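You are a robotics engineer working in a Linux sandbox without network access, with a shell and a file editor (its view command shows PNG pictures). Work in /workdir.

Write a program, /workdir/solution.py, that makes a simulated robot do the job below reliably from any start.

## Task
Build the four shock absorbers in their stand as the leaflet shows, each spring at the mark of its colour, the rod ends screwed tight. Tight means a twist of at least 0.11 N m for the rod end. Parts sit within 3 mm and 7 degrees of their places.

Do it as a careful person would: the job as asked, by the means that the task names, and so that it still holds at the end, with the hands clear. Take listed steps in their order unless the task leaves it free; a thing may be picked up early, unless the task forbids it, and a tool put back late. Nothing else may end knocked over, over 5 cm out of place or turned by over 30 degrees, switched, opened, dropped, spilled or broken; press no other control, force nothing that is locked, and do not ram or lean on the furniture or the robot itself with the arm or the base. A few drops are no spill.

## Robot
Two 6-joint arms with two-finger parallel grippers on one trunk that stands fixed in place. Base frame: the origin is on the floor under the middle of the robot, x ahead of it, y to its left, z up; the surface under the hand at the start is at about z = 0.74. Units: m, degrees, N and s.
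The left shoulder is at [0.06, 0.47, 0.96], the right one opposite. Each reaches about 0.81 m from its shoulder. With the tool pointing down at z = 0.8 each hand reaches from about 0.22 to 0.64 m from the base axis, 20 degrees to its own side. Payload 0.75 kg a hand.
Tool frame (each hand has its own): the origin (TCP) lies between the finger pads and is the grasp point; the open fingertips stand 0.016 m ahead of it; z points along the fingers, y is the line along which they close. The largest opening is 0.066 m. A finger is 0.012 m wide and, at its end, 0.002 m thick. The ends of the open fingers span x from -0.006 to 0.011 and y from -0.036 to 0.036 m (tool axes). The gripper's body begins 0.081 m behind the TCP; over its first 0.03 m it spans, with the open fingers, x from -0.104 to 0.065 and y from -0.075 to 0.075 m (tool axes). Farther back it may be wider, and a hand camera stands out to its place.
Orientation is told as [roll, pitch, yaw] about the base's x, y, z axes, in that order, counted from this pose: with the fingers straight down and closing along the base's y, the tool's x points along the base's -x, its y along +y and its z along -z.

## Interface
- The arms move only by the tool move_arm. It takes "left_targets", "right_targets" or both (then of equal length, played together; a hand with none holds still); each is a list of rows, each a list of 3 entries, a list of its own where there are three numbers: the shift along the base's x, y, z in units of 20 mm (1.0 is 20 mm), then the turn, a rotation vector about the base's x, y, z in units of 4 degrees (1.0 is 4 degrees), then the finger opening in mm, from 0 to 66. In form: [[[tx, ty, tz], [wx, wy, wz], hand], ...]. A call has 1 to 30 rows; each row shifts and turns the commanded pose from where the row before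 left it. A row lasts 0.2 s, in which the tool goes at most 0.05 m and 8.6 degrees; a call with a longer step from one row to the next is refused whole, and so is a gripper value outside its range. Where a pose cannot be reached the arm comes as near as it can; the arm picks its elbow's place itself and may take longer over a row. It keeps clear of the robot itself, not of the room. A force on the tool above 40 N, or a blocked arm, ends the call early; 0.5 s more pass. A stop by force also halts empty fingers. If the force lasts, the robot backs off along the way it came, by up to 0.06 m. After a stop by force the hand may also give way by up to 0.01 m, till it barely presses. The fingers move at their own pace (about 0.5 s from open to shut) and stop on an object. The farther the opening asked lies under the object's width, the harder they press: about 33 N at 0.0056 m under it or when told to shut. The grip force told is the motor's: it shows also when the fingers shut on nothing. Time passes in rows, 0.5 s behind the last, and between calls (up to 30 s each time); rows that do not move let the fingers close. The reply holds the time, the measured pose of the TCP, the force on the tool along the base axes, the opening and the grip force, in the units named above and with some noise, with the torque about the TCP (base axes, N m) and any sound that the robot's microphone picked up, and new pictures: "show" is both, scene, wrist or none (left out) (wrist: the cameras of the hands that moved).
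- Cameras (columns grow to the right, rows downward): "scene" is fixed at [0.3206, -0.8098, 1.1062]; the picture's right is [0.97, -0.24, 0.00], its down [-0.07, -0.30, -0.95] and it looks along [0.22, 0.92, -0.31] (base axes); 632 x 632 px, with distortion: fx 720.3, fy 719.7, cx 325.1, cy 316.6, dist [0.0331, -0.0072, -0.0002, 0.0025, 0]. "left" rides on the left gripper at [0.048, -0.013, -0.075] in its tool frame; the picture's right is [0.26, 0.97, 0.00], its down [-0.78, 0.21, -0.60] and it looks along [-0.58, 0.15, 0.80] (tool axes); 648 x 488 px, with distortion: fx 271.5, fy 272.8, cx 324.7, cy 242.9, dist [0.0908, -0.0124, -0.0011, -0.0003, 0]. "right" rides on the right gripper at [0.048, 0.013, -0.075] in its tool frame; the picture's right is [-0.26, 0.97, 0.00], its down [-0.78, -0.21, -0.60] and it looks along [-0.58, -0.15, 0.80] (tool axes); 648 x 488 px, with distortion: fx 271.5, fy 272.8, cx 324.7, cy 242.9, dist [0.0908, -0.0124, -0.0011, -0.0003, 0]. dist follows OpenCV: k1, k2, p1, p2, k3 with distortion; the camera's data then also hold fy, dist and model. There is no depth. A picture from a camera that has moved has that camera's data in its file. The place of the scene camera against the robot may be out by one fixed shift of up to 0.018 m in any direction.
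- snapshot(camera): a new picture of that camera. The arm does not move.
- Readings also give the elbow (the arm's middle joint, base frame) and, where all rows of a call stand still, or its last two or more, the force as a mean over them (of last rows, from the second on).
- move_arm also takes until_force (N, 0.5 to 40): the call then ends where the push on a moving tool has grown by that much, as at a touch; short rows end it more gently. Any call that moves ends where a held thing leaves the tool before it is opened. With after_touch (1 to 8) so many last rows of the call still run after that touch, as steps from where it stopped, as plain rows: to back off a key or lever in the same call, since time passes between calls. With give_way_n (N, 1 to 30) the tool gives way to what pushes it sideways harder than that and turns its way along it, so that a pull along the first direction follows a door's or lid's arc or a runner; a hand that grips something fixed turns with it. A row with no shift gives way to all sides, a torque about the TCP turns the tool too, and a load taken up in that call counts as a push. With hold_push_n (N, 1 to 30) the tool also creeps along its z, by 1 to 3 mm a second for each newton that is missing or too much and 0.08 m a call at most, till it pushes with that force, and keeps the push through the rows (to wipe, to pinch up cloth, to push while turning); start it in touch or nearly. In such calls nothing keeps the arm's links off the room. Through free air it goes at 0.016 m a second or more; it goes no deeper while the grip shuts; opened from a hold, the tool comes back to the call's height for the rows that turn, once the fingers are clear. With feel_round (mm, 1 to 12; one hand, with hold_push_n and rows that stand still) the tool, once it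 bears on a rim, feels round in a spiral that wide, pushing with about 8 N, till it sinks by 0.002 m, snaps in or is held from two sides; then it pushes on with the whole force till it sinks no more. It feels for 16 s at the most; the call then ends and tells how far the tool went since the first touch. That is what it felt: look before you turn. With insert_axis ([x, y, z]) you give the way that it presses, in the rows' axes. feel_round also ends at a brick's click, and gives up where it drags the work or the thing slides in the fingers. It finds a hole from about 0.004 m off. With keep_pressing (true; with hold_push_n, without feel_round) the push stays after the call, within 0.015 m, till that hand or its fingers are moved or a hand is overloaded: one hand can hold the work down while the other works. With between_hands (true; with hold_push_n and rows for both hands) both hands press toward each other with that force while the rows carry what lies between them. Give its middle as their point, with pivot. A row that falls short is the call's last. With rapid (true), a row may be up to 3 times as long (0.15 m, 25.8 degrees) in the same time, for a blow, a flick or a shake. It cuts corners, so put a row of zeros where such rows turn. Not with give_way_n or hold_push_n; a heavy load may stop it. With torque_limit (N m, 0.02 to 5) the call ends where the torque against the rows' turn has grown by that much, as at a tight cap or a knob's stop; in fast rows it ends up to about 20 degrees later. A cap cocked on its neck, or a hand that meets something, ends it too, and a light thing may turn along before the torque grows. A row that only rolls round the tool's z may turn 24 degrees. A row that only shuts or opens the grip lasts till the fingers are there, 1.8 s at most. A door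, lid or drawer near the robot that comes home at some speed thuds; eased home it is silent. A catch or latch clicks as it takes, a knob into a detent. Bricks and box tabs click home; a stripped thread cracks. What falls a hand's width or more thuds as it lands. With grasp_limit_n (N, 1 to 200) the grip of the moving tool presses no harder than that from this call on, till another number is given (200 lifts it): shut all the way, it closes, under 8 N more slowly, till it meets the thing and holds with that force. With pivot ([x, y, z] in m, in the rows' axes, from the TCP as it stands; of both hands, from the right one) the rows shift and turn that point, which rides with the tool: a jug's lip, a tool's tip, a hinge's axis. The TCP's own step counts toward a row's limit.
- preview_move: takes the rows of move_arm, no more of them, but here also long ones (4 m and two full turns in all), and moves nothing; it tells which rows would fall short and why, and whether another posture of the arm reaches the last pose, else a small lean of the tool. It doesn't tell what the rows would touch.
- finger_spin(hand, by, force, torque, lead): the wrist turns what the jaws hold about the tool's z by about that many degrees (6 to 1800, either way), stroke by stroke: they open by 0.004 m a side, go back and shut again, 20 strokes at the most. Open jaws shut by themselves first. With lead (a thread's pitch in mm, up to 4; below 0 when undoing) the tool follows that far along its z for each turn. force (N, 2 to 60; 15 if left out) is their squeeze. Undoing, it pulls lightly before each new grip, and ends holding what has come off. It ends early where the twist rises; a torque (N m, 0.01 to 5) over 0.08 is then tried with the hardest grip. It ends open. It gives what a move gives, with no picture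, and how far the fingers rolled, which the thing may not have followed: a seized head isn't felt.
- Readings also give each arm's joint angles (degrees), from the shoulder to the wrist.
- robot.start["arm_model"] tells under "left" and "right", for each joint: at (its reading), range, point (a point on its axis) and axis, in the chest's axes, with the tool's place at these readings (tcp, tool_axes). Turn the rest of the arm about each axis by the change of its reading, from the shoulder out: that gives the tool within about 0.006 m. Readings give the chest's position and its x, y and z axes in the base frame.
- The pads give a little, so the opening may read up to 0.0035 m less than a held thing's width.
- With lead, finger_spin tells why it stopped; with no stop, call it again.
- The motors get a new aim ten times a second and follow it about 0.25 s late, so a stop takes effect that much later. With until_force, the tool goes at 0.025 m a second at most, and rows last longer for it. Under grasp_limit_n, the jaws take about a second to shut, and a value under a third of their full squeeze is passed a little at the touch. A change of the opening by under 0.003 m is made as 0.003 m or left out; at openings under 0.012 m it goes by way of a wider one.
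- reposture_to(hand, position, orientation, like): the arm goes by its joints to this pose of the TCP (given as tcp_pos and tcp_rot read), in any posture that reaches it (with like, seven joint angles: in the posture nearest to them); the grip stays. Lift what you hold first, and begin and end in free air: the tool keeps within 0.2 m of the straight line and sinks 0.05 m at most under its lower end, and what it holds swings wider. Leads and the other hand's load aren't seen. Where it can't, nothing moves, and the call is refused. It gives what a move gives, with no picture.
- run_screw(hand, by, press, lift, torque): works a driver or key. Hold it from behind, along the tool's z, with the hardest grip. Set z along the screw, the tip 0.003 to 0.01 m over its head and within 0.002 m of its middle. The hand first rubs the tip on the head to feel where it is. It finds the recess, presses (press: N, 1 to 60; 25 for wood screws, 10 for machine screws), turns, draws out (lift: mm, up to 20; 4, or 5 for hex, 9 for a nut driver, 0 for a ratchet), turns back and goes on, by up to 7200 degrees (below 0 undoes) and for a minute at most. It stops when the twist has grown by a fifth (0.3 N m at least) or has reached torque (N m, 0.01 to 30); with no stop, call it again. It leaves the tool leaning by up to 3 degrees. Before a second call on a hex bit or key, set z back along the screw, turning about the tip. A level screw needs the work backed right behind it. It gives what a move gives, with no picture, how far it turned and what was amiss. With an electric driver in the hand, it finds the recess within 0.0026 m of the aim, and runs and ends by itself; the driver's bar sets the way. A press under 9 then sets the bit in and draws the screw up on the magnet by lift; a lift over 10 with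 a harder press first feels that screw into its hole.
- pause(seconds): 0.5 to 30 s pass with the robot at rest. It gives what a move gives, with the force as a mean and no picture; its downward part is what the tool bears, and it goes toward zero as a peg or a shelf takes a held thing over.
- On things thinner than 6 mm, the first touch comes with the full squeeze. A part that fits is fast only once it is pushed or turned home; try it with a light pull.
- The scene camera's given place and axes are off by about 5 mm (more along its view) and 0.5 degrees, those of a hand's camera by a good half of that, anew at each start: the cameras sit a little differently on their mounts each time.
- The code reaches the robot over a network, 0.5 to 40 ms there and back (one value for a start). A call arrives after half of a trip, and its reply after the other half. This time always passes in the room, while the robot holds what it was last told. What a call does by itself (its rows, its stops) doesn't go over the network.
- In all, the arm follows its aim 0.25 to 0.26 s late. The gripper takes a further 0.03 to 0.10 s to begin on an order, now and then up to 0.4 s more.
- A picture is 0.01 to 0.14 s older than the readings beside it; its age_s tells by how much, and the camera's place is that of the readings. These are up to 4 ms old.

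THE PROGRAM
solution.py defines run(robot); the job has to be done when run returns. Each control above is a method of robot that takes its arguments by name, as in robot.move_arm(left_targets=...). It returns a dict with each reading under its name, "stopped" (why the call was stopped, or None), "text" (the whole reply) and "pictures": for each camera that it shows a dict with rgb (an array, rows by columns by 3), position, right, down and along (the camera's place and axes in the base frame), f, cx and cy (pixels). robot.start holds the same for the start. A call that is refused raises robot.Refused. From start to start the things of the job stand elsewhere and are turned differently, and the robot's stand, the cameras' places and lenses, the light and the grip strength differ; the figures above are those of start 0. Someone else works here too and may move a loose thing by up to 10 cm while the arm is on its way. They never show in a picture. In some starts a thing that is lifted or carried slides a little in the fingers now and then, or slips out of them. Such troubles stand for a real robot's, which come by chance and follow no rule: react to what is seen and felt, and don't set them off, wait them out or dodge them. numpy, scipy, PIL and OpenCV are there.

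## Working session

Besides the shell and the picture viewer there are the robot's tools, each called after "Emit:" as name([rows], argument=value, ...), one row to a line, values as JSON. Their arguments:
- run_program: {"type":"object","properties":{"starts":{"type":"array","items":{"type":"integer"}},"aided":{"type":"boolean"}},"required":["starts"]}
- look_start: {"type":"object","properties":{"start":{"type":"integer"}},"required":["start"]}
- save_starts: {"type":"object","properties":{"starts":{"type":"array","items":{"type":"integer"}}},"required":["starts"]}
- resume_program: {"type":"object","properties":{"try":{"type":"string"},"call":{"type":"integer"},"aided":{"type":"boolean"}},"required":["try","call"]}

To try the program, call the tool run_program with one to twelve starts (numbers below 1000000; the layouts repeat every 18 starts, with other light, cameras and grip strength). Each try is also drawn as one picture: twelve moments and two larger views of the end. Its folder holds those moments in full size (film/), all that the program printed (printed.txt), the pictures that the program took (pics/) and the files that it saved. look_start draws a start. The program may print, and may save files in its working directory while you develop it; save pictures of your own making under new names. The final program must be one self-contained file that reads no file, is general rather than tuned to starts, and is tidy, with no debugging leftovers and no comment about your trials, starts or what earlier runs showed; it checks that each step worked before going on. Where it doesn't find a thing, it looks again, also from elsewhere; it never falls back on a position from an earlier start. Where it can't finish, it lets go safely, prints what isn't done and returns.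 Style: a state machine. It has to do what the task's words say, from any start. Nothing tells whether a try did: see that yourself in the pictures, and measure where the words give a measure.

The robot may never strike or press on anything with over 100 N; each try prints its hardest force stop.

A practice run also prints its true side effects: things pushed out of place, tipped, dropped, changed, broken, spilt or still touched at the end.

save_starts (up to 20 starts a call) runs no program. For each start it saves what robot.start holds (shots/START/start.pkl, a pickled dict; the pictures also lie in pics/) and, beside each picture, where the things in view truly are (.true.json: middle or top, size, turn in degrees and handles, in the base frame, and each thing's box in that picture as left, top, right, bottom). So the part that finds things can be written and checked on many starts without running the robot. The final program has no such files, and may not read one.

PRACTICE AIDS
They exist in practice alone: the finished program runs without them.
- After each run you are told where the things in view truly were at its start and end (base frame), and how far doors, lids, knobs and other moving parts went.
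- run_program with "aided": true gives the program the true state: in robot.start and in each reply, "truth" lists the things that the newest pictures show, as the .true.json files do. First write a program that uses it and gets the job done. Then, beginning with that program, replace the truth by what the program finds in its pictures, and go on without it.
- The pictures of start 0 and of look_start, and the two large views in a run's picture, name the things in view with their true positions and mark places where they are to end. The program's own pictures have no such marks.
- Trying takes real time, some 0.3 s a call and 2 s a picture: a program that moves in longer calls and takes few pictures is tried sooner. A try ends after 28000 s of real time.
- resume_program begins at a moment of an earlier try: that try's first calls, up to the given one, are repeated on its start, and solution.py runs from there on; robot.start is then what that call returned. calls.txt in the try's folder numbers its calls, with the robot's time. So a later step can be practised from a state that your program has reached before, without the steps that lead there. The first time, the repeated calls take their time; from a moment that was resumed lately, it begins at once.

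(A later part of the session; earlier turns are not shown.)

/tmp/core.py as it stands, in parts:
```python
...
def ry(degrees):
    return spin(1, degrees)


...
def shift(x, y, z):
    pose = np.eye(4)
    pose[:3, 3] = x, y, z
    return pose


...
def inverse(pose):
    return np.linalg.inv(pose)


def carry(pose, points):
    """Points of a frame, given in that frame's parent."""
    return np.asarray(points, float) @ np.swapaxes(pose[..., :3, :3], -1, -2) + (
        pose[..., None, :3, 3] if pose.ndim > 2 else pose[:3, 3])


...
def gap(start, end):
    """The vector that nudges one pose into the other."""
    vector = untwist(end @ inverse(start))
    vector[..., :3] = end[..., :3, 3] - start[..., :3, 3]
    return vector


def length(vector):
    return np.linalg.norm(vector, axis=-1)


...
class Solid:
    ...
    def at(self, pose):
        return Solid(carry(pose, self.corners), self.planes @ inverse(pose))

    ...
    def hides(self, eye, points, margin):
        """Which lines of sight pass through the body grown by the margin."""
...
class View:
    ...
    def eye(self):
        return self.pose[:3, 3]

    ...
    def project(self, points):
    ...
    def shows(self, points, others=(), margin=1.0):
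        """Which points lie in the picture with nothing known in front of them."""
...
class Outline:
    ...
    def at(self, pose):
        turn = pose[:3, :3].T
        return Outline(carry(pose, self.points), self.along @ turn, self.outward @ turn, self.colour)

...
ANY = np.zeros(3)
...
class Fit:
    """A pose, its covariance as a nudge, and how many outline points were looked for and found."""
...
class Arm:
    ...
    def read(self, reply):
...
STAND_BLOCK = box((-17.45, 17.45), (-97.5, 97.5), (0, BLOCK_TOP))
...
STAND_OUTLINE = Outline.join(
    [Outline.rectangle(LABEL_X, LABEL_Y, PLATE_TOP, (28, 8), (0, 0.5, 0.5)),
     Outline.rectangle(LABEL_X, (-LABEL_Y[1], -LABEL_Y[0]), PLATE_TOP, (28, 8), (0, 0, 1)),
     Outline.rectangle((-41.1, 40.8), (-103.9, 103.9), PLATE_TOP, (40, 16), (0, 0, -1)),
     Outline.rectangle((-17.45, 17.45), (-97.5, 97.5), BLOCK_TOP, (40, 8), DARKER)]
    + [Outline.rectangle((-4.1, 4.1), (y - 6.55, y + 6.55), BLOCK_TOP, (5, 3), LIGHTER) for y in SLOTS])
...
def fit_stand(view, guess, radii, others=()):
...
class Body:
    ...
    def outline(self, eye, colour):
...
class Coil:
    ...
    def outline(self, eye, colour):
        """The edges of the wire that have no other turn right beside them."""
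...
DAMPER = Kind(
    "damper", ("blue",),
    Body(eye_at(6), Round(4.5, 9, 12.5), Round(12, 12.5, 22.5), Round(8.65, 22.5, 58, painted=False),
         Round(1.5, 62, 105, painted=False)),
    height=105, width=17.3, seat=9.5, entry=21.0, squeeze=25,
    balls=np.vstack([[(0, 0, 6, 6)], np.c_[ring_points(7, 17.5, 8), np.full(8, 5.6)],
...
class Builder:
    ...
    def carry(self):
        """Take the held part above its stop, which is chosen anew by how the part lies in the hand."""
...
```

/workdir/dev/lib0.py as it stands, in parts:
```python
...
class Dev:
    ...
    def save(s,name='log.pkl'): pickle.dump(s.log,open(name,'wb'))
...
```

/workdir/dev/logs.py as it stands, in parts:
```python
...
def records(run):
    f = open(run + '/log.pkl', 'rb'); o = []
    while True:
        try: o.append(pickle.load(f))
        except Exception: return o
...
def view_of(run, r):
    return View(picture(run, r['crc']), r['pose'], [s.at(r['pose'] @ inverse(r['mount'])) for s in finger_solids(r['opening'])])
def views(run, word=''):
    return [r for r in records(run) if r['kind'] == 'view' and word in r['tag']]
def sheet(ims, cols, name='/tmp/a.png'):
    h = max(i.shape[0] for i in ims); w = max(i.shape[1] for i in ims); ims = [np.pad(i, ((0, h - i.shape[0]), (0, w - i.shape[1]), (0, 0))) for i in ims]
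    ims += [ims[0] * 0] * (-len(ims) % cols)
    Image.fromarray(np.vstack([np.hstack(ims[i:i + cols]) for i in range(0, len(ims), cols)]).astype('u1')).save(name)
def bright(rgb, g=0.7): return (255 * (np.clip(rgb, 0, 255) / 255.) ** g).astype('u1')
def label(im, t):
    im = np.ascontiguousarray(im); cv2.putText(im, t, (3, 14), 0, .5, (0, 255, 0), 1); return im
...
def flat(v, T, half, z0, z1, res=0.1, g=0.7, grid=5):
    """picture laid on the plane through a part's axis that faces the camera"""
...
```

Emit:
run_program(starts=[0,2,3], aided=true)

```text
start 0: the program ran to its end; ended at 664 s after 400 calls; force stops 0; side effects: sh damper2 is still touched; picture: runs/035_start0/film.png
truly, at the start (base frame, m): shock damper middle [0.489, 0.146, 0.766], turned -90.0 degrees; preload collar middle [0.389, 0.193, 0.753], turned -85.0 degrees; coil spring middle [0.572, -0.075, 0.778], turned -75.0 degrees; spring cup middle [0.386, 0.033, 0.756], turned 118.0 degrees; shock damper middle [0.489, 0.194, 0.766], turned -90.0 degrees; preload collar middle [0.561, 0.03, 0.753], turned 138.0 degrees; coil spring middle [0.552, -0.172, 0.778], turned -90.0 degrees; spring cup middle [0.354, -0.019, 0.756], turned -120.0 degrees; shock damper middle [0.489, 0.242, 0.766], turned -90.0 degrees; preload collar middle [0.393, 0.247, 0.753], turned 37.0 degrees; coil spring middle [0.552, -0.22, 0.778], turned -90.0 degrees; spring cup middle [0.622, -0.211, 0.756], turned -2.0 degrees; shock damper middle [0.489, 0.29, 0.766], turned -90.0 degrees; preload collar middle [0.372, 0.29, 0.753], turned -90.0 degrees; coil spring middle [0.525, -0.285, 0.778], turned 163.0 degrees; spring cup middle [0.478, -0.342, 0.747], turned -9.0 degrees
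truly, at the end (base frame, m): shock damper middle [0.489, 0.146, 0.766], turned -90.0 degrees; preload collar middle [0.389, 0.193, 0.753], turned -85.0 degrees; coil spring middle [0.572, -0.075, 0.778], turned -75.0 degrees; spring cup middle [0.386, 0.033, 0.756], turned 118.0 degrees; shock damper middle [0.439, 0.537, 1.023], turned -78.0 degrees; preload collar middle [0.33, 0.218, 0.753], turned 152.0 degrees; coil spring middle [0.552, -0.172, 0.778], turned -90.0 degrees; spring cup middle [0.354, -0.019, 0.756], turned -120.0 degrees; shock damper middle [0.489, 0.242, 0.766], turned -90.0 degrees; preload collar middle [0.393, 0.247, 0.753], turned 37.0 degrees; coil spring middle [0.552, -0.22, 0.778], turned -90.0 degrees; spring cup middle [0.622, -0.211, 0.756], turned -2.0 degrees; shock damper middle [0.489, 0.29, 0.766], turned -90.0 degrees; preload collar middle [0.372, 0.29, 0.753], turned -90.0 degrees; coil spring middle [0.525, -0.285, 0.778], turned 163.0 degrees; spring cup middle [0.478, -0.342, 0.747], turned -9.0 degrees
t664 cpu40 [0, 0, 0, 0] tight 0 FIT:the damper would not go on; FIT:the damper would not go on; CARRY:the held part can't be brought to its place; CARRY:the held part can't be brought to its place; CARRY:the held part can't be brought to its place; CARRY:the held part can't be brought to its place; CARRY:the held part can't be brought to its place; CARRY:the held part can't be brought to its place; CARRY:the held part can't be b

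start 2: the program ran to its end; ended at 6659 s after 4128 calls; force stops 0; side effects: sh damper3 is still touched; picture: runs/035_start2/film.png
truly, at the start (base frame, m): shock damper middle [0.439, 0.146, 0.766], turned -90.0 degrees; preload collar middle [0.308, 0.012, 0.753], turned 11.0 degrees; coil spring middle [0.515, -0.042, 0.778], turned -107.0 degrees; spring cup middle [0.327, -0.094, 0.756], turned 4.0 degrees; shock damper middle [0.439, 0.194, 0.766], turned -90.0 degrees; preload collar middle [0.327, 0.116, 0.753], turned 14.0 degrees; coil spring middle [0.523, -0.102, 0.778], turned 124.0 degrees; spring cup middle [0.33, -0.135, 0.756], turned 120.0 degrees; shock damper middle [0.439, 0.242, 0.766], turned -90.0 degrees; preload collar middle [0.358, 0.246, 0.753], turned -42.0 degrees; coil spring middle [0.462, -0.21, 0.778], turned -129.0 degrees; spring cup middle [0.384, -0.225, 0.756], turned 57.0 degrees; shock damper middle [0.439, 0.29, 0.766], turned -90.0 degrees; preload collar middle [0.291, 0.271, 0.753], turned 79.0 degrees; coil spring middle [0.455, -0.314, 0.769], turned 5.0 degrees; spring cup middle [0.562, -0.314, 0.747], turned -42.0 degrees
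truly, at the end (base frame, m): shock damper middle [0.44, 0.144, 0.766], turned -90.0 degrees; preload collar middle [0.308, 0.012, 0.753], turned 11.0 degrees; coil spring middle [0.515, -0.042, 0.778], turned -107.0 degrees; spring cup middle [0.327, -0.094, 0.756], turned 4.0 degrees; shock damper middle [0.283, 0.07, 0.758], turned -86.0 degrees; preload collar middle [0.327, 0.116, 0.753], turned 14.0 degrees; coil spring middle [0.523, -0.102, 0.778], turned 124.0 degrees; shock damper middle [0.446, -0.017, 0.825], turned -77.0 degrees; preload collar middle [0.358, 0.246, 0.753], turned -42.0 degrees; coil spring middle [0.462, -0.21, 0.778], turned -129.0 degrees; spring cup middle [0.384, -0.225, 0.756], turned 57.0 degrees; shock damper middle [0.44, 0.288, 0.766], turned -90.0 degrees; preload collar middle [0.291, 0.271, 0.753], turned 79.0 degrees; coil spring middle [0.455, -0.314, 0.769], turned 5.0 degrees; spring cup middle [0.562, -0.314, 0.747], turned -42.0 degrees; rod end middle [0.322, -0.026, 0.754], turned -103.0 degrees
t6659 cpu123 [0, 0, 0, 0] tight 0 FIT:the damper would not go on; FIT:the damper would not go on; FIT:the damper would not go on; FIT:the damper would not go on; FIT:the damper would not go on; FIT:the damper would not go on; FIT:the damper would not go on; FIT:the damper would not go on; APPROACH:the damper was not where it had been seen; FIT:the damper would not go on; FIT:the damper would not go on; FIT:the damper would not go

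start 3: the program ran to its end; ended at 8271 s after 5387 calls; force stops 0; side effects: sh damper2 is still touched; picture: runs/035_start3/film.png
truly, at the start (base frame, m): shock damper middle [0.439, 0.196, 0.766], turned -90.0 degrees; preload collar middle [0.528, -0.004, 0.753], turned -128.0 degrees; coil spring middle [0.459, -0.085, 0.778], turned 167.0 degrees; spring cup middle [0.324, 0.079, 0.756], turned 20.0 degrees; shock damper middle [0.439, 0.244, 0.766], turned -90.0 degrees; coil spring middle [0.525, -0.107, 0.778], turned -5.0 degrees; spring cup middle [0.367, 0.145, 0.756], turned -72.0 degrees; shock damper middle [0.439, 0.292, 0.766], turned -90.0 degrees; coil spring middle [0.502, -0.189, 0.778], turned 119.0 degrees; spring cup middle [0.422, -0.17, 0.756], turned -90.0 degrees; shock damper middle [0.439, 0.34, 0.766], turned -90.0 degrees; preload collar middle [0.292, 0.337, 0.753], turned 15.0 degrees; coil spring middle [0.456, -0.286, 0.769], turned -74.0 degrees; spring cup middle [0.371, -0.277, 0.747], turned -133.0 degrees; rod end middle [0.342, -0.074, 0.761], turned -90.0 degrees; rod end middle [0.312, -0.114, 0.754], turned -33.0 degrees
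truly, at the end (base frame, m): preload collar middle [0.528, -0.004, 0.753], turned -128.0 degrees; coil spring middle [0.459, -0.085, 0.778], turned 167.0 degrees; spring cup middle [0.324, 0.079, 0.756], turned 20.0 degrees; shock damper middle [0.446, -0.013, 0.831], turned -79.0 degrees; preload collar middle [0.292, 0.249, 0.753], turned -177.0 degrees; coil spring middle [0.525, -0.107, 0.778], turned -5.0 degrees; spring cup middle [0.367, 0.145, 0.756], turned -72.0 degrees; shock damper middle [0.44, 0.29, 0.766], turned -90.0 degrees; preload collar middle [0.322, 0.292, 0.753], turned -90.0 degrees; coil spring middle [0.502, -0.191, 0.778], turned 119.0 degrees; spring cup middle [0.422, -0.17, 0.756], turned -90.0 degrees; shock damper middle [0.44, 0.338, 0.766], turned -90.0 degrees; coil spring middle [0.456, -0.286, 0.769], turned -74.0 degrees; spring cup middle [0.371, -0.277, 0.747], turned -133.0 degrees; rod end middle [0.343, -0.075, 0.761], turned -90.0 degrees; rod end middle [0.312, -0.114, 0.754], turned -33.0 degrees
t8271 cpu136 [0, 0, 0, 0] tight 0 FIT:the damper would not go on; FIT:the damper would not go on; FIT:the damper would not go on; FIT:the damper would not go on; FIT:the damper would not go on; FIT:the damper would not go on; FIT:the damper would not go on; FIT:the damper would not go on; FIT:the damper would not go on; FIT:the damper would not go on; FIT:the damper would not go on; FIT:the damper would not go on; FIT:the damper w
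```

```bash
cd /workdir; head -70 runs/035_start0/trace.txt | cut -c1-220; echo; head -50 runs/035_start2/trace.txt | cut -c1-220
```

```text
CALIBRATE n0 t0
  sight [-20.8  23.1   1.9]
  sight [-3.7 -0.7 -0.7]
  sight [-0.6 -1.3  0. ]
  sight [-0.2  0.4 -0.7]
  sight [0.2 0.4 0.1]
  sight [-27.1  32.4   4.9]
  sight [-4.1  1.8 -1.2]
  sight [-0.5  1.   0.1]
  sight [ 0.1 -0.6  0. ]
  sight [-0.   0.3  0.2]
SURVEY n13 t46
  found in 16 views: cu[ 142 -217]1.03 co[-95 237]1.02 co[73 19]1.02 co[-98 181]1.01 cu[-132  -30]1.01 co[-116  280]1.00 cu[-101   22]0.99 cu[  -9 -351]0.98 ro[ -75 -330]0.97 sp[  38 -296]0.97 ro[-118 -186]0.96 sp[  69 -
  found in 31 views: cu[ 142 -217]1.04 co[74 19]1.03 co[-95 237]1.02 cu[  -9 -352]1.02 cu[-132  -30]1.01 co[-98 181]1.01 co[-116  280]1.00 cu[-101   22]0.99 sp[  38 -296]0.96 ro[-118 -186]0.96 ro[ -75 -330]0.96 sp[  69 -
CHOOSE n47 t154

APPROACH n47 t154 left collar slot -72 cost 0.5 at [74. 19.  5.] t1 pick 33u put 33u -> [-160.  210.    0.]
  sight False
  track [ 0.4 -0.2  0.6] a1 rest0 true [ 0.5  0.5 -1.2] t0 y138.0
PICK n49 t174
  descend 11.7/11.6 [0.4 0.1 0. ]
  sight False
  held w23.8 share 0.97/59 d[ 0.  -0.1 -0.1] pitch 0.4 tilt 0.4 true [ 0.4  0.5 -0.9] t0 y138.0
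CARRY n57 t187
  sight False
  held w23.8 share 0.85/59 d[ 0.3  0.  -0.6] pitch 0.3 tilt 1.4 true [1.8 0.2 0.4] t1 y153.0
SET_DOWN n58 t192
  press 2.8' 2.7' 2.4' 0.6' 0.3' 0.6' foot [-157.7  208.4   -1.1]
CHOOSE n69 t207

APPROACH n69 t207 left damper slot -72 cost 5.5 at [-38. 182.  17.] t90 pick 30a put 64u
  sight [-1.9  1.5 -1.5]
  track [0.3 0.8 1.8] a3 rest0 true [-0.5 -0.3 -1.6] t90 y-90.0
PICK n70 t216
  descend 20.5/21.0 [-0.2  0.3  0.2]
  sight [-0.3  0.3  0.3]
  held w16.6 share 0.68/129 d[ 0.8 -0.5 -1.5] pitch -1.1 tilt 86.5 true [-0.2 -0.4 -3.2] t91 y-90.0
CARRY n77 t227
  sight False
  held w16.6 share 0.67/129 d[ 0.  -0.   0.3] pitch -0.1 tilt 0.3 true [ 3.5 -0.1  0.6] t4 y-85.0
FIT n78 t232
  press 4.6 1.7' 0.7' -0.2' foot [ 1.6 -0.6 18.3]
  sight False
  held w16.6 share 0.64/128 d[-0.  -0.1  0.2] pitch 0.3 tilt 1.1 true [ 3.6 -0.5  0.6] t5 y-85.0
  press 5.9 0.6' 0.1' -0.1' foot [ 2.8 -1.3 18.5]
  sight False
  held w16.6 share 0.60/129 d[-0.7  0.3  2.1] pitch 3.4 tilt 3.3 true [ 2.  -0.2  1.2] t7 y-83.0
  press 4.0 0.1' -0.1' foot [-0.  -1.9 21. ]
  sight False
  held w16.6 share 0.61/122 d[-0.3  0.3  1.9] pitch 1.1 tilt 0.4 true [ 0.2 -0.7  1.6] t3 y-84.0
  press 3.5 2.5' 1.1' 0.6' foot [ 2.8  0.4 17.1]
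  sight False
  held w16.6 share 0.64/129 d[ 0.4 -0.5 -2.5] pitch -1.2 tilt 1.4 true [ 2.7 -0.3  0.5] t2 y-85.0
  press 3.4 -0.0' 1.3' foot [ 1.3 -2.4 19.8]
  sight False
  held w16.6 share 0.66/130 d[-0.1 -0.   0.2] pitch 0.1 tilt 0.2 true [ 2.7 -0.5  1.1] t3 y-85.0
  press 4.1 0.2' 2.9' 0.3' foot [ 1.5  0.3 18. ]
  sight False
  held w16.6 share 0.63/129 d[-0.1  0.2  0.6] pitch 0.5 tilt 0.7 true [ 1.7 -0.5  0.7] t3 y-84.0
  press 4.1 1.5' 0.3' -0.0' foot [ 3.4 -2.4 19.2]
  sight False
  held w16.6 share 0.68/121 d[-0.1  0.  -0.1] pitch 0.5 tilt 0.8 true [ 1.4 -0.   0.6] t4 y-83.0
  press 4.1 2.0' 0.7' 0.2' foot [ 3.4 -1.1 17.9]
  sight False
  held w16.6 share 0.68/126 d[-0.3 -0.2  0.7] pitch 2.2 tilt 1.7 true [ 1.2 -0.3  0.5] t5 y-83.0
  press 3.1 0.2' foot [ 1.2  2.4 20.8]
  sight False
  held w16.6 share 0.65/124 d[ 0.2  0.1 -0.8] pitch -0.7 tilt 0.9 true [ 2.7 -0.9  1.2] t3 y-83.0
  press 3.5 0.2' 0.2' foot [-0.7 -0.4 21. ]
  sight False

CALIBRATE n0 t0
  sight [31.8 31.3 -1.8]
  sight [-1.7  1.2  0.2]
  sight [ 0.1  0.5 -1.1]
  sight [-0.4 -0.2 -0.1]
  sight [-0.1  0.2  0.5]
  sight [33.  18.2 -0.7]
  sight [-3.2  1.3 -0.4]
  sight [-0.8  0.2 -0.3]
  sight [ 0.1  0.5 -0.1]
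  sight [0.1 0.4 1.1]
SURVEY n13 t47
  found in 17 views: co[-78 233]1.01 co[-146  260]0.98 co[-129    1]0.98 co[-109  105]0.97 sp[  26 -221]0.97 cu[-110 -105]0.96 ro[-112 -261]0.96 cu[-107 -146]0.94 cu[ -52 -237]0.93 cu[ 124 -324]0.93 ro[ -95 -184]0.92 sp[
  found in 31 views: co[-78 233]1.02 cu[-110 -105]1.00 co[-129    1]0.99 co[-146  260]0.99 ro[-112 -261]0.98 co[-109  105]0.97 sp[  26 -221]0.97 cu[-107 -146]0.95 cu[ -52 -237]0.93 ro[ -94 -232]0.93 ro[ -95 -184]0.92 sp[
  found in 49 views: cu[-110 -105]1.03 cu[-107 -146]1.03 co[-78 233]1.01 co[-146  260]0.98 co[-109  105]0.97 sp[  26 -221]0.97 co[-129    1]0.96 ro[-111 -261]0.95 cu[ -53 -236]0.94 sp[  85 -113]0.92 ro[ -95 -231]0.92 ro[
CHOOSE n66 t219

APPROACH n66 t219 left damper slot -72 cost 1.8 at [-39. 182.  17.] t91 pick 40u put 51a
  sight False
  track [ 3.  -0.2  3.7] a6 rest0 true [-2.6  0.8 -3.2] t90 y-90.0
PICK n67 t233
  descend 18.8/19.5 0.9/0.7 [-0.2 -0.2  0.1]
  sight [-3.8 -1.6 -3.4]
  held w16.6 share 0.70/87 d[1.6 0.  2.4] pitch -3.6 tilt 89.0 true [-0.1  0.9  0.2] t90 y-89.0
CARRY n76 t248
  sight False
  held w16.6 share 0.85/86 d[ 0.3 -0.2 -0.3] pitch 0.6 tilt 0.9 true [0.6 0.4 0.2] t1 y-102.0
FIT n77 t254
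  press 2.3 2.3' 0.2' foot [ 1.2 -1.3 19.5]
  sight False
  held w16.6 share 0.86/85 d[0.  0.  0.1] pitch -0.1 tilt 0.4 true [ 0.6  0.4 -0.5] t2 y-102.0
  press 2.5 0.3' foot [ 3.5 -2.1 21.8]
  sight False
  held w16.6 share 0.78/86 d[ 0.  -0.1 -0.5] pitch 0.2 tilt 0.5 true [ 0.9  0.3 -0.7] t2 y-102.0
  land False [-0.5 -0.8 -0.1]
  press 2.7 0.1' foot [-1.7 -1.9 22.2]
  sight False
  held w16.6 share 0.72/85 d[0.  0.1 0.1] pitch 0.3 tilt 0.7 true [0.9 0.7 0.2] t2 y-102.0
  press 3.7 0.8' 0.4' foot [ 1.6 -0.4 20.1]
  sight False
  held w16.6 share 0.77/84 d[-0.  -0.1  0.1] pitch -0.4 tilt 0.5 true [ 0.3  0.1 -0.3] t1 y-102.0
  press 2.9 0.0' foot [-0.4 -3.3 22.2]
  sight False
  held w16.6 share 0.88/84 d[ 0.2 -0.1 -0.3] pitch 0.2 tilt 0.6 true [ 0.3  0.4 -0.4] t2 y-102.0
  press 3.0 0.1' foot [-1.  -0.5 22.5]
  sight False
  held w16.6 share 0.87/85 d[-0.1  0.1  0.3] pitch -0.1 tilt 0.5 true [ 0.   0.3 -0.6] t2 y-102.0
  press 3.7 1.2' 0.4' foot [ 1.3 -2.5 19.9]
  sight False
  held w16.6 share 0.85/85 d[-0.1  0.1  0.5] pitch -0.3 tilt 0.3 true [0.8 0.8 0.4] t2 y-102.0
```

```bash
cd /workdir
export OMP_NUM_THREADS=1 OPENBLAS_NUM_THREADS=1; cat dev/core_loader.py; cat > /tmp/v.py <<'E'
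exec(open('/workdir/dev/logs.py').read())
ims=[]
for run in ('runs/035_start0','runs/035_start2','runs/035_start3'):
    R=records(run); v=None; k=0
    for r in R:
        if r['kind']=='view': v=r
        if r['kind']=='sighted': v=dict(v,pose=r['pose'])
        if r['kind'] in('held','track') and r['part'][0]=='damper':
            V=view_of(run,v); T=(v['pose']@inverse(v['mount'])@r['fit']) if r['kind']=='held' else r['seen'][2]
            o=DAMPER.shape.outline(carry(inverse(T),V.eye),ANY).at(T)
            im=bright(V.rgb)
            for p in V.project(o.points): cv2.circle(im,(int(p[0]),int(p[1])),0,(0,255,0),-1)
            ims.append(label(im,'%s %s n%d'%(run[-6:],r['kind'],r['n']))); k+=1
            if k==3: break
sheet(ims,3)
E
python /tmp/v.py; head -40 runs/035_start3/trace.txt | tail -28 | cut -c1-160
```

```text
import glob as _g
exec(compile(''.join(open(f).read() for f in sorted(_g.glob('/workdir/src/[0-9]*.py'))), '/tmp/core.py', 'exec'))
open('/tmp/core.py', 'w').write(''.join(open(f).read() for f in sorted(_g.glob('/workdir/src/[0-9]*.py'))))
np.set_printoptions(precision=2, suppress=True, linewidth=200)
import types as _t, sys as _s
_m = _t.ModuleType('sol'); _m.__dict__.update({k: v for k, v in globals().items() if isinstance(v, type)}); _s.modules['sol'] = _m
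  found in 17 views: co[ 91 -65]1.03 co[-144  188]1.00 co[-115  231]1.00 cu[-70  84]1.00 ro[ -95 -135]0.99 ro[-122 -234]0.99 ro[-128 -276]0.98 cu[ -66 -338]0.98
  found in 31 views: co[ 91 -65]1.03 co[-144  188]1.00 co[-115  231]1.00 cu[-70  84]1.00 ro[ -95 -135]0.99 ro[-122 -234]0.99 cu[ -66 -338]0.97 co[-145  275]0.97
  found in 48 views: co[ 91 -65]1.03 cu[-113   18]1.01 co[-145  188]1.00 cu[-70  84]1.00 co[-115  231]1.00 ro[ -95 -135]0.99 co[-145  275]0.97 cu[ -66 -338]0.97
CHOOSE n67 t226

APPROACH n67 t226 left damper slot -72 cost 1.8 at [-38. 183.  17.] t92 pick 40u put 52a
  sight [-3.3 -3.6 -2.1]
  track [ 3.4 -2.6  3.1] a5 rest0 true [-3.5  2.6 -1.9] t90 y-90.0
PICK n69 t248
  descend 21.1/21.2 [-0.7  0.3  0.1]
  sight [-3.7 -2.9 -2. ]
  held w16.7 share 0.82/78 d[ 0.2 -0.2  3.1] pitch 1.0 tilt 86.6 true [-0.4  1.6  0.5] t91 y-90.0
CARRY n76 t259
  sight [-0.8  1.2 -0.9]
  held w16.7 share 0.76/75 d[ 0.5 -0.8 -3.1] pitch 1.2 tilt 1.4 true [ 3.  -0.  -3.2] t4 y-80.0
FIT n77 t265
  press 1.1 0.0' foot [ 1.3 -1.5 24.5]
  sight [-0.5  0.8 -0.4]
  held w16.7 share 0.79/73 d[ 0.4 -0.2 -1. ] pitch 0.5 tilt 1.0 true [ 2.9 -0.  -4.3] t5 y-81.0
  press 1.9 0.4' foot [ 3.1 -0.2 22.8]
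  sight [-0.5  0.4  0. ]
  held w16.7 share 0.75/73 d[ 0.1 -0.  -0.1] pitch -0.0 tilt 0.6 true [ 3.2 -0.3 -4.1] t6 y-81.0
  press 0.1 foot [-1.5 -1.1 25.7]
  sight [ 0.   0.2 -0.1]
  held w16.5 share 0.77/69 d[ 0.1 -0.1 -0.1] pitch 0.6 tilt 0.9 true [ 3.5 -0.6 -4.7] t6 y-81.0
  land False [0.7 0.3 0.5]
  press 1.7 0.6' foot [ 2.8  0.3 23.4]
  sight [ 0.2  0.4 -0.3]
```

View /tmp/a.png

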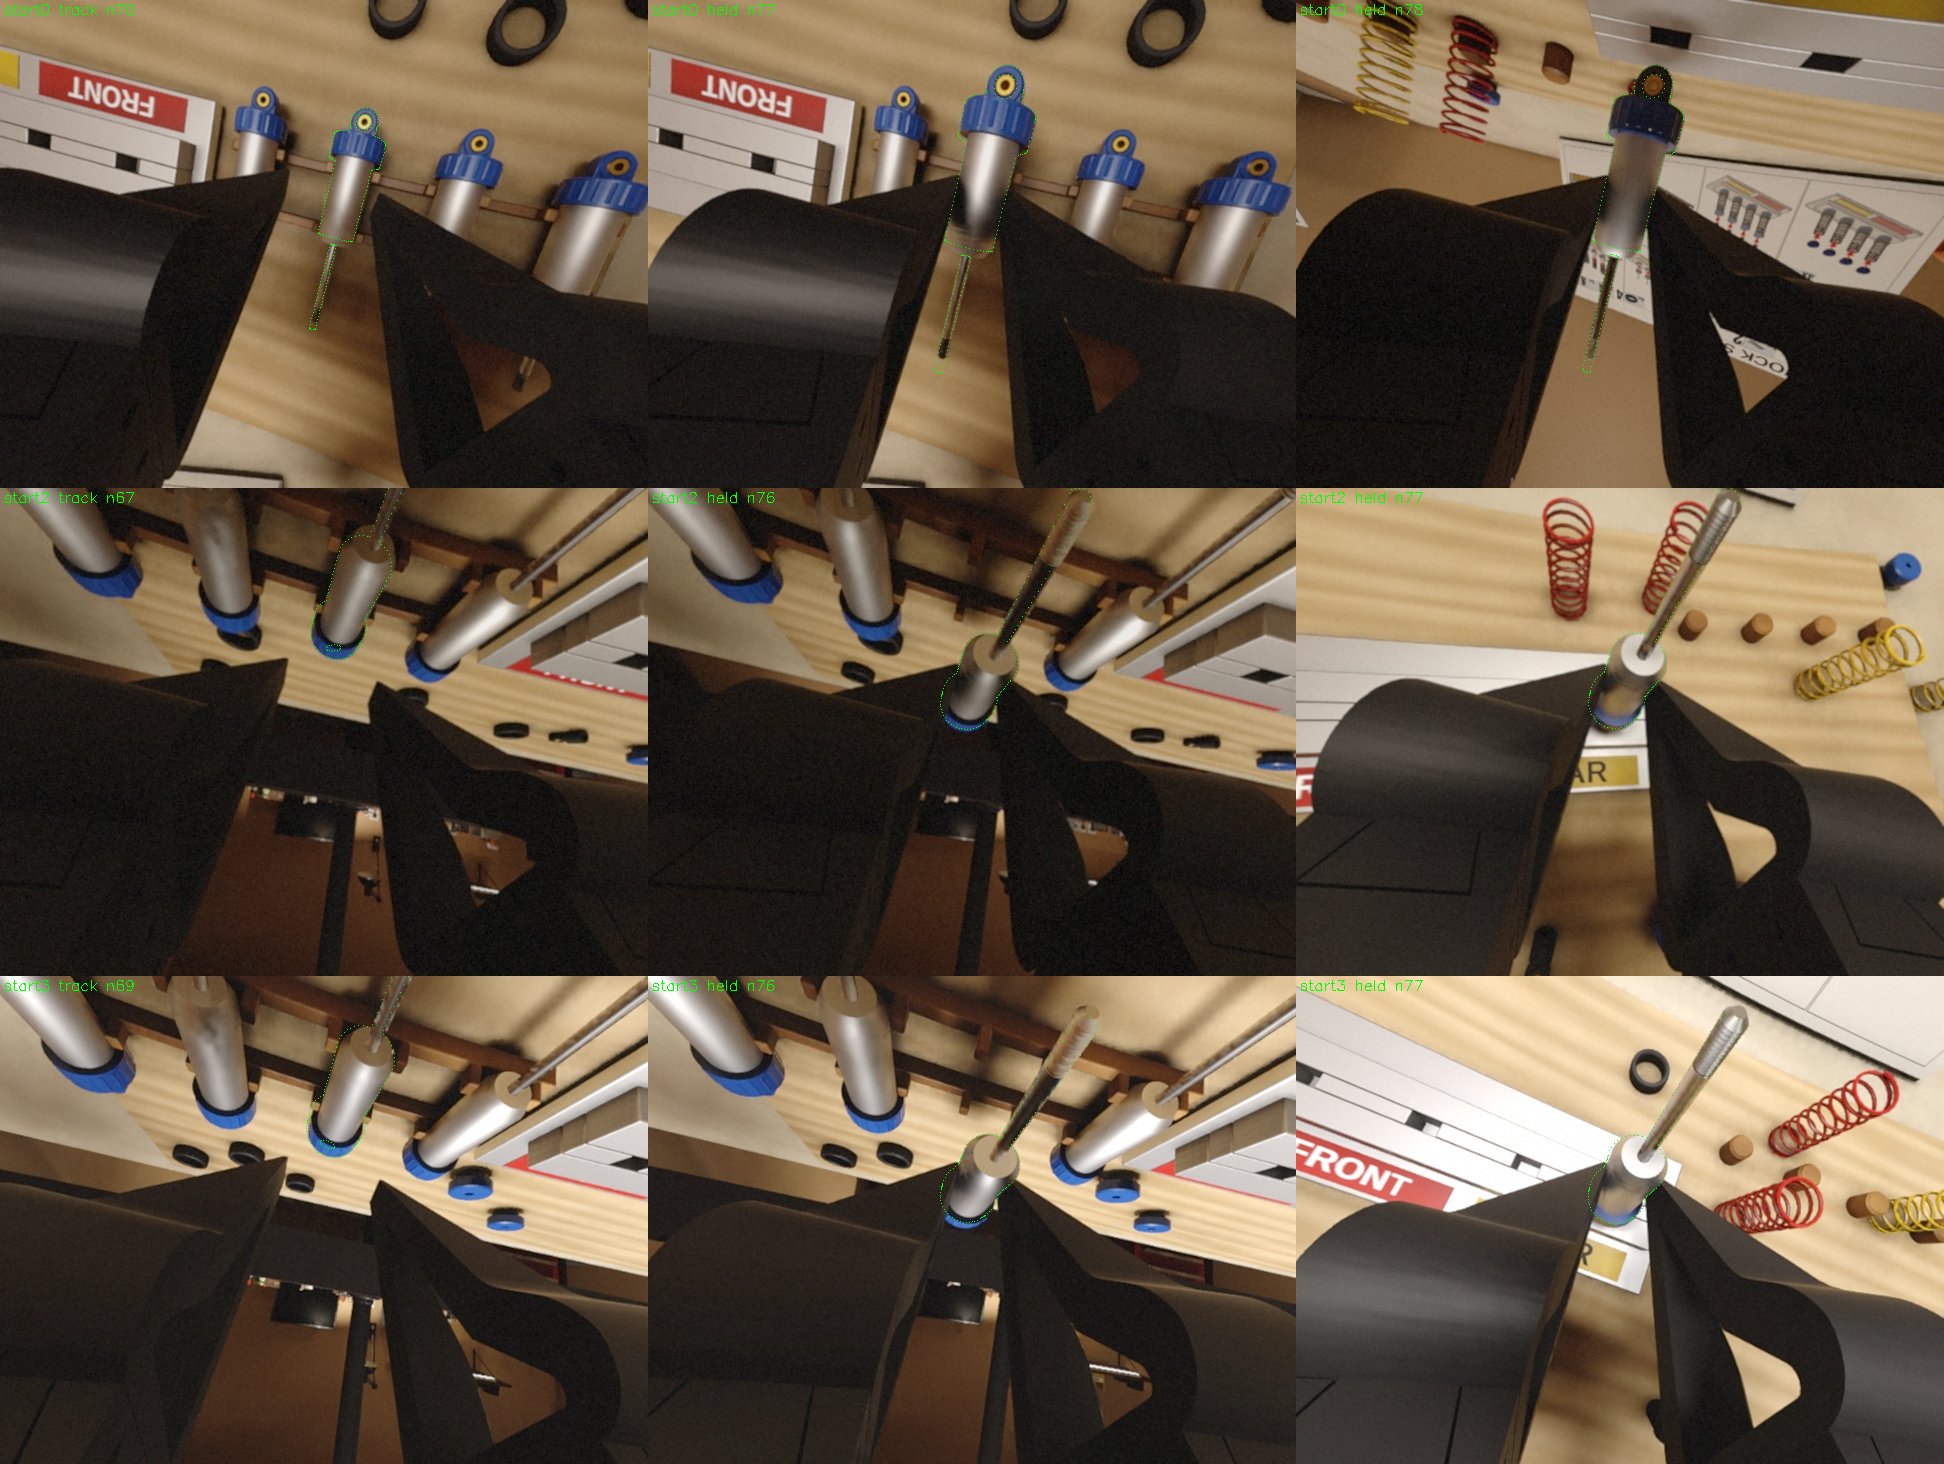

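```bash
cd /workdir; export OMP_NUM_THREADS=1 OPENBLAS_NUM_THREADS=1; cat > /tmp/v.py <<'E'
exec(open('/workdir/dev/logs.py').read())
for run in ('runs/035_start0','runs/035_start2','runs/035_start3'):
    R=records(run); v=None; k=9; S=[r['S'] for r in R if r['kind']=='stand'][0]
    for r in R:
        if r['kind']=='view': v=r
        if r['kind']=='track' and r['part'][0]=='damper' and r['seen']:
            k=0
            for nm in('part','seen'):
                T=r[nm][2]; print(run[-6:],nm,carry(T,(0,0,52.5)).round(1),'axis',T[:3,2].round(3),'roll %.1f'%np.degrees(np.arcsin(T[1,0])))
        if r['kind']=='held' and r['part'][0]=='damper' and k<2:
            T=v['tool']@r['fit']; k+=1; c=carry(T,(0,0,52.5))
            t=min([t for t in v['truth'] if 'damper' in t['name']],key=lambda t:length(np.array(t['centre'])*1000-S-c))
            print('    held',c.round(1),'xaxis',T[:3,0].round(3),'true',(np.array(t['centre'])*1000-S).round(1),t['tilt'],t['yaw'])
print(t)
E
python /tmp/v.py; grep -c . runs/035_start2/trace.txt; grep -v "^  \(sight\|press\|held\|land\)" runs/035_start2/trace.txt | cut -c1-150 | sed -n 5,70p
```

```text
start0 part [  2.8 182.5  16.8] axis [ 1.    0.01 -0.01] roll -6.3
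start0 seen [  3.1 183.3  18.6] axis [1.   0.01 0.05] roll -3.0
    held [  2.  184.   52.2] xaxis [ 0.06 -0.04 -1.  ] true [  1.6 184.   49. ] 91 -90.0
    held [  0.1 -72.9  83.4] xaxis [ 1.   -0.01  0.  ] true [  3.6 -73.   84. ] 4 -85.0
start2 part [  2.2 182.3  16.5] axis [ 1.    0.   -0.01] roll 1.3
start2 seen [  5.2 182.2  20.2] axis [1.   0.02 0.08] roll 13.6
    held [  4.  181.5  48.7] xaxis [ 0.01  0.23 -0.97] true [  2.6 183.   48. ] 90 -89.0
    held [ -2.  -72.4  82.8] xaxis [1.   0.   0.01] true [ -1.4 -72.   83. ] 1 -102.0
start2 part [  2.  230.   16.6] axis [ 1.    0.01 -0.01] roll -9.2
start2 seen [  4.7 230.1  18.6] axis [1.   0.01 0.03] roll -9.6
    held [  4.8 230.1  53.5] xaxis [ 0.04 -0.16 -0.99] true [  2.6 231.   52. ] 90 -90.0
    held [ -2.1 -24.5  83.1] xaxis [1.   0.   0.01] true [ -1.4 -24.   81. ] 2 -80.0
start3 part [  2.7 183.1  15.8] axis [ 1.    0.01 -0.03] roll -6.7
start3 seen [  6.1 180.4  18.9] axis [1.   0.01 0.05] roll -9.6
    held [  1.6 183.9  47.8] xaxis [ 0.06 -0.16 -0.98] true [  0.6 185.   48. ] 91 -90.0
    held [ -3.7 -70.7  82.5] xaxis [ 1.   -0.    0.02] true [ -1.4 -70.   79. ] 4 -80.0
{'name': 'shock damper', 'centre': [0.435, -0.009, 0.828], 'size': [0.024, 0.024, 0.105], 'yaw': -80.0, 'tilt': 4, 'foot_top_z': [0.775, 0.882]}
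1910
  found in 49 views: cu[-110 -105]1.03 cu[-107 -146]1.03 co[-78 233]1.01 co[-146  260]0.98 co[-109  105]0.97 sp[  26 -221]0.97 co[-129    1]0.96 ro[-1
CHOOSE n66 t219

APPROACH n66 t219 left damper slot -72 cost 1.8 at [-39. 182.  17.] t91 pick 40u put 51a
  track [ 3.  -0.2  3.7] a6 rest0 true [-2.6  0.8 -3.2] t90 y-90.0
PICK n67 t233
  descend 18.8/19.5 0.9/0.7 [-0.2 -0.2  0.1]
CARRY n76 t248
FIT n77 t254
  SETBACK the damper would not go on
RECOVER n178 t406
CARRY n181 t415
FIT n183 t423
  SETBACK the damper would not go on
RECOVER n299 t593
CARRY n302 t602
FIT n304 t610
  SETBACK the damper would not go on
RECOVER n414 t768
CARRY n417 t777
FIT n419 t785
  SETBACK the damper would not go on
RECOVER n505 t917
CARRY n508 t926
FIT n510 t934
  SETBACK the damper would not go on
RECOVER n588 t1050
CARRY n591 t1059
FIT n593 t1067
  SETBACK the damper would not go on
RECOVER n675 t1188
CARRY n678 t1198
FIT n680 t1206
  SETBACK the damper would not go on
RECOVER n757 t1320
CARRY n760 t1330
FIT n762 t1338
  SETBACK the damper would not go on
RECOVER n857 t1485
CARRY n860 t1494
SET_DOWN n862 t1502
CHOOSE n874 t1518

APPROACH n874 t1518 left damper slot -72 cost 0.5 at [-191.   58.   13.] t95 pick 47u put 48a
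  track None true [-4.6  1.2 -0.5] t95 y-86.0
  SETBACK the damper was not where it had been seen
SURVEY n875 t1522
  found in 3 views: co[-129    3]1.02 co[-110  107]1.00 da[-196   59]0.85
CHOOSE n879 t1538

APPROACH n879 t1538 left damper slot -24 cost 1.8 at [-39. 229.  17.] t90 pick 40u put 50a
  track [2.7 0.1 2. ] a2 rest0 true [-1.1 -0.1 -1.6] t90 y-90.0
PICK n882 t1551
  descend 19.6/20.4 0.3/0.8 [-0.1 -0.9  0.4]
CARRY n892 t1567
FIT n893 t1572
  SETBACK the damper would not go on
RECOVER n986 t1710
CARRY n989 t1719
FIT n991 t1726
  SETBACK the damper would not go on
RECOVER n1093 t1874
CARRY n1096 t1882
FIT n1098 t1890
  SETBACK the damper would not go on
RECOVER n1197 t2032
```

```bash
cd /workdir; export OMP_NUM_THREADS=1 OPENBLAS_NUM_THREADS=1; cat > /tmp/v.py <<'E'
exec(open('/workdir/dev/logs.py').read())
ims=[]
run='runs/035_start0'; R=records(run); V={}
for r in R:
    if r['kind']=='view': v=r; V[r['n']]=v
    if r['kind']=='sighted': V[r['n']]=dict(v,pose=r['pose'])
    if r['kind']=='held': V[r['n']]['fit']=r['fit']
T=shift(2.6,183,17)@ry(90)@shift(0,0,-52.5)
v=view_of(run,V[70]); ims.append(flat(v,T,18,-5,110,0.115))
v=view_of(run,V[77]); T=shift(1.8,184,49.3)@ry(90.7)@shift(0,0,-52.5); ims.append(flat(v,T,18,-5,110,0.115))
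run='runs/035_start3'; R=records(run); V={}
for r in R:
    if r['kind']=='view': v=r; V[r['n']]=v
v=view_of(run,V[76]); a=bright(cv2.resize(v.rgb[20:270,270:470],None,fx=4,fy=4,interpolation=cv2.INTER_CUBIC)); ims.append(a)
v=view_of(run,V[69]); a=bright(cv2.resize(v.rgb[0:250,280:480],None,fx=4,fy=4,interpolation=cv2.INTER_CUBIC)); ims.append(a)
Image.fromarray(np.hstack([np.pad(i,((0,1000-i.shape[0]),(0,0),(0,0))) for i in ims])).save('/tmp/a.png')
E
python /tmp/v.py
```

```text
(no output)
```

View /tmp/a.png

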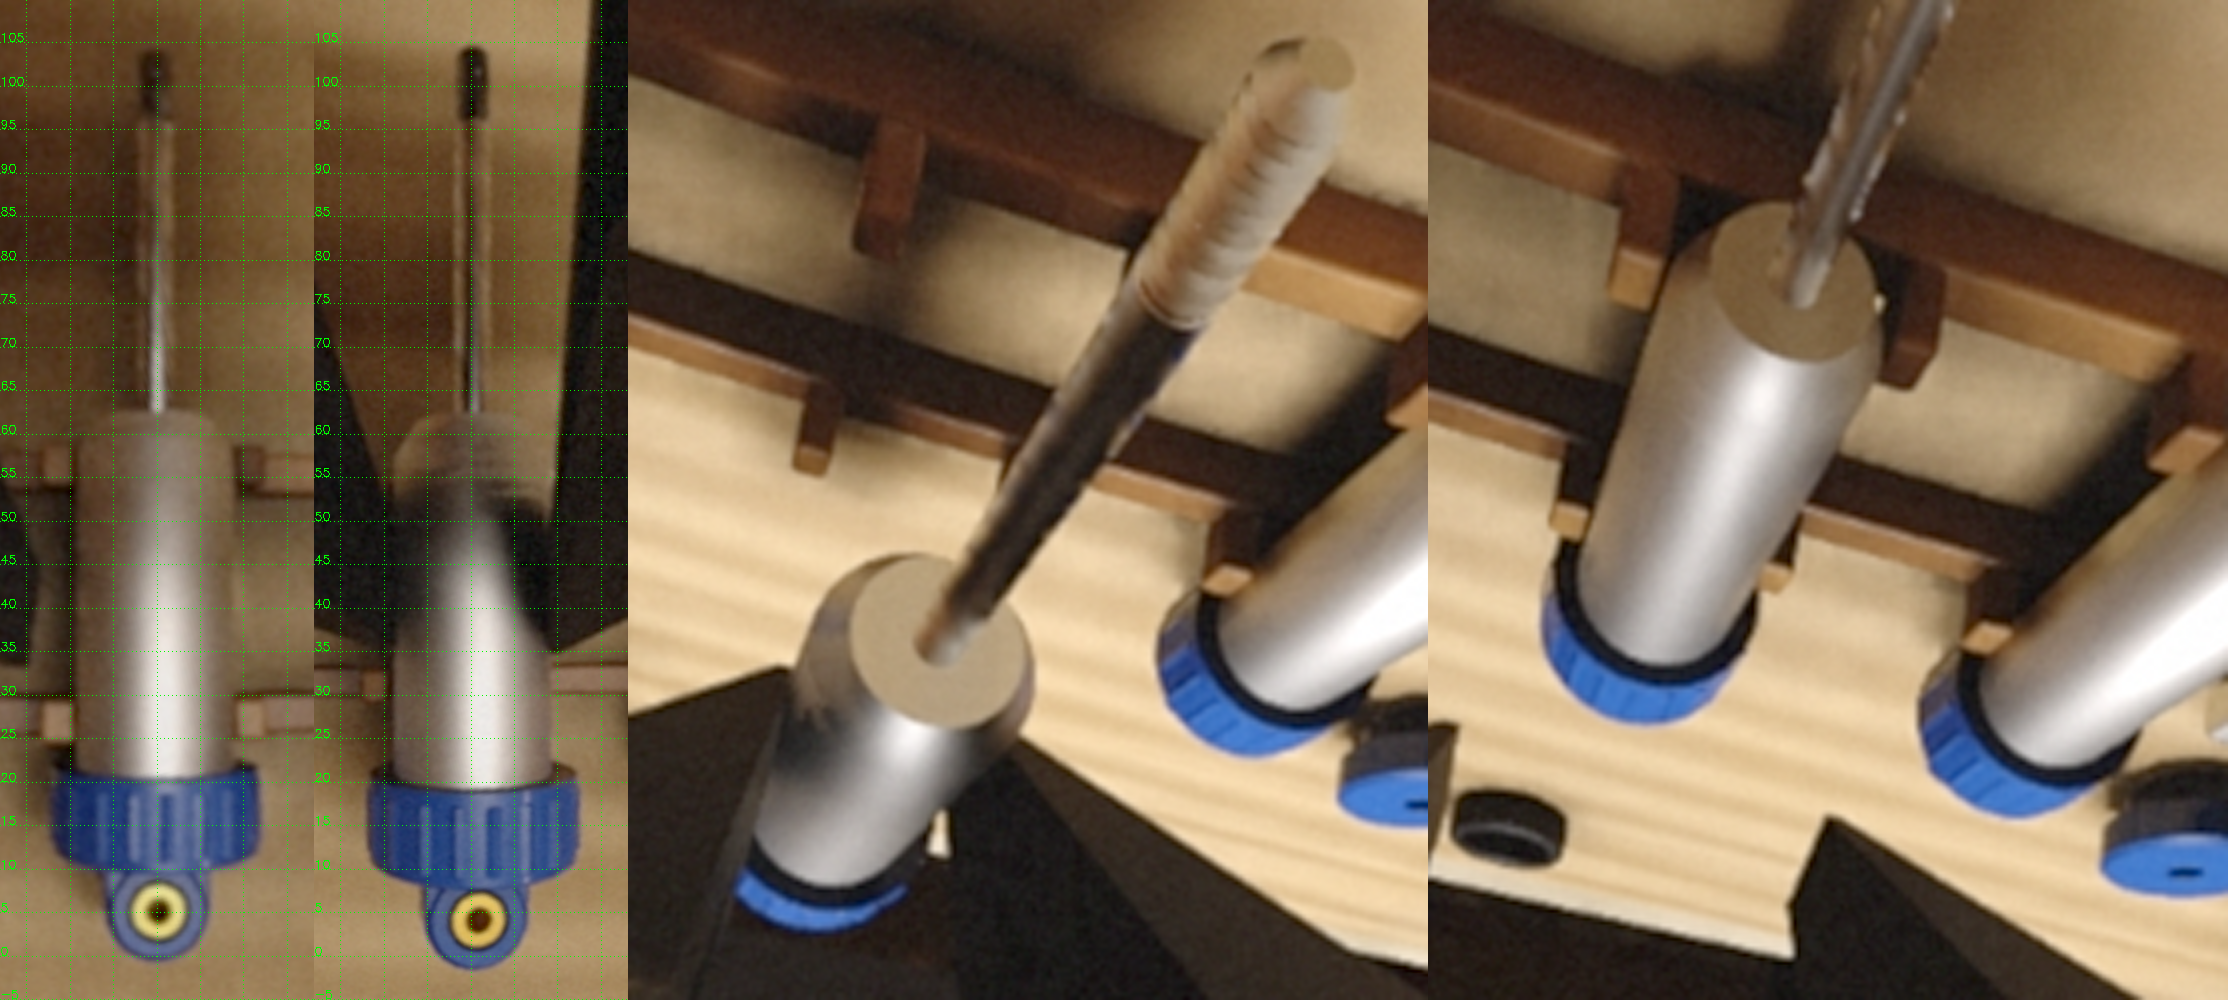

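```bash
cd /workdir; export OMP_NUM_THREADS=1 OPENBLAS_NUM_THREADS=1; cat > /tmp/v.py <<'E'
exec(open('/workdir/dev/logs.py').read())
ims=[]
for run,n in (('runs/035_start3',69),('runs/035_start2',77),('runs/035_start0',78),('runs/035_start0',70)):
    r=[r for r in views(run) if r['n']==n][0]; v=view_of(run,r)
    f=fit_stand(v,Fit(np.eye(4), [2.5, 2.5, 2.5, 0.8, 0.8, 0.8]), (6, 4, 2.5, 2))
    print(n,f.found,f.sought,gap(np.eye(4),f.pose),np.sqrt(np.diag(f.spread)))
    im=bright(cv2.resize(v.rgb,None,fx=3,fy=3,interpolation=cv2.INTER_CUBIC),1)
    for T,c in((np.eye(4),(255,0,255)),(f.pose,(0,255,0))):
        o=STAND_OUTLINE.at(T); o=o[~STAND_BLOCK.at(T).hides(v.eye,o.points,-0.2)]; o=o[v.shows(o.points,(),2)]
        for p in v.project(o.points)*3+1: cv2.circle(im,(int(p[0]),int(p[1])),2,c,-1)
    ims.append({69:im[100:700,1044:],77:im[350:950,0:900],78:im[:600,800:1700],70:im[100:700,:900]}[n])
sheet(ims,2)
E
python /tmp/v.py
```

```text
69 77 95 [ 4.01  3.32  3.18 -0.33  0.06  0.26] [0.69 0.55 0.53 0.24 0.18 0.28]
77 27 31 [-0.16 -0.84 -0.25  0.21  0.22  0.06] [0.3  0.35 0.82 0.44 0.49 0.17]
78 43 71 [ 0.48  0.34 -0.19  0.06 -0.1   0.28] [0.45 0.07 0.25 0.23 0.23 0.37]
70 72 75 [ 2.5  -1.58  1.78 -0.1  -0.08  0.17] [0.24 1.39 1.04 0.52 0.71 0.15]
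```

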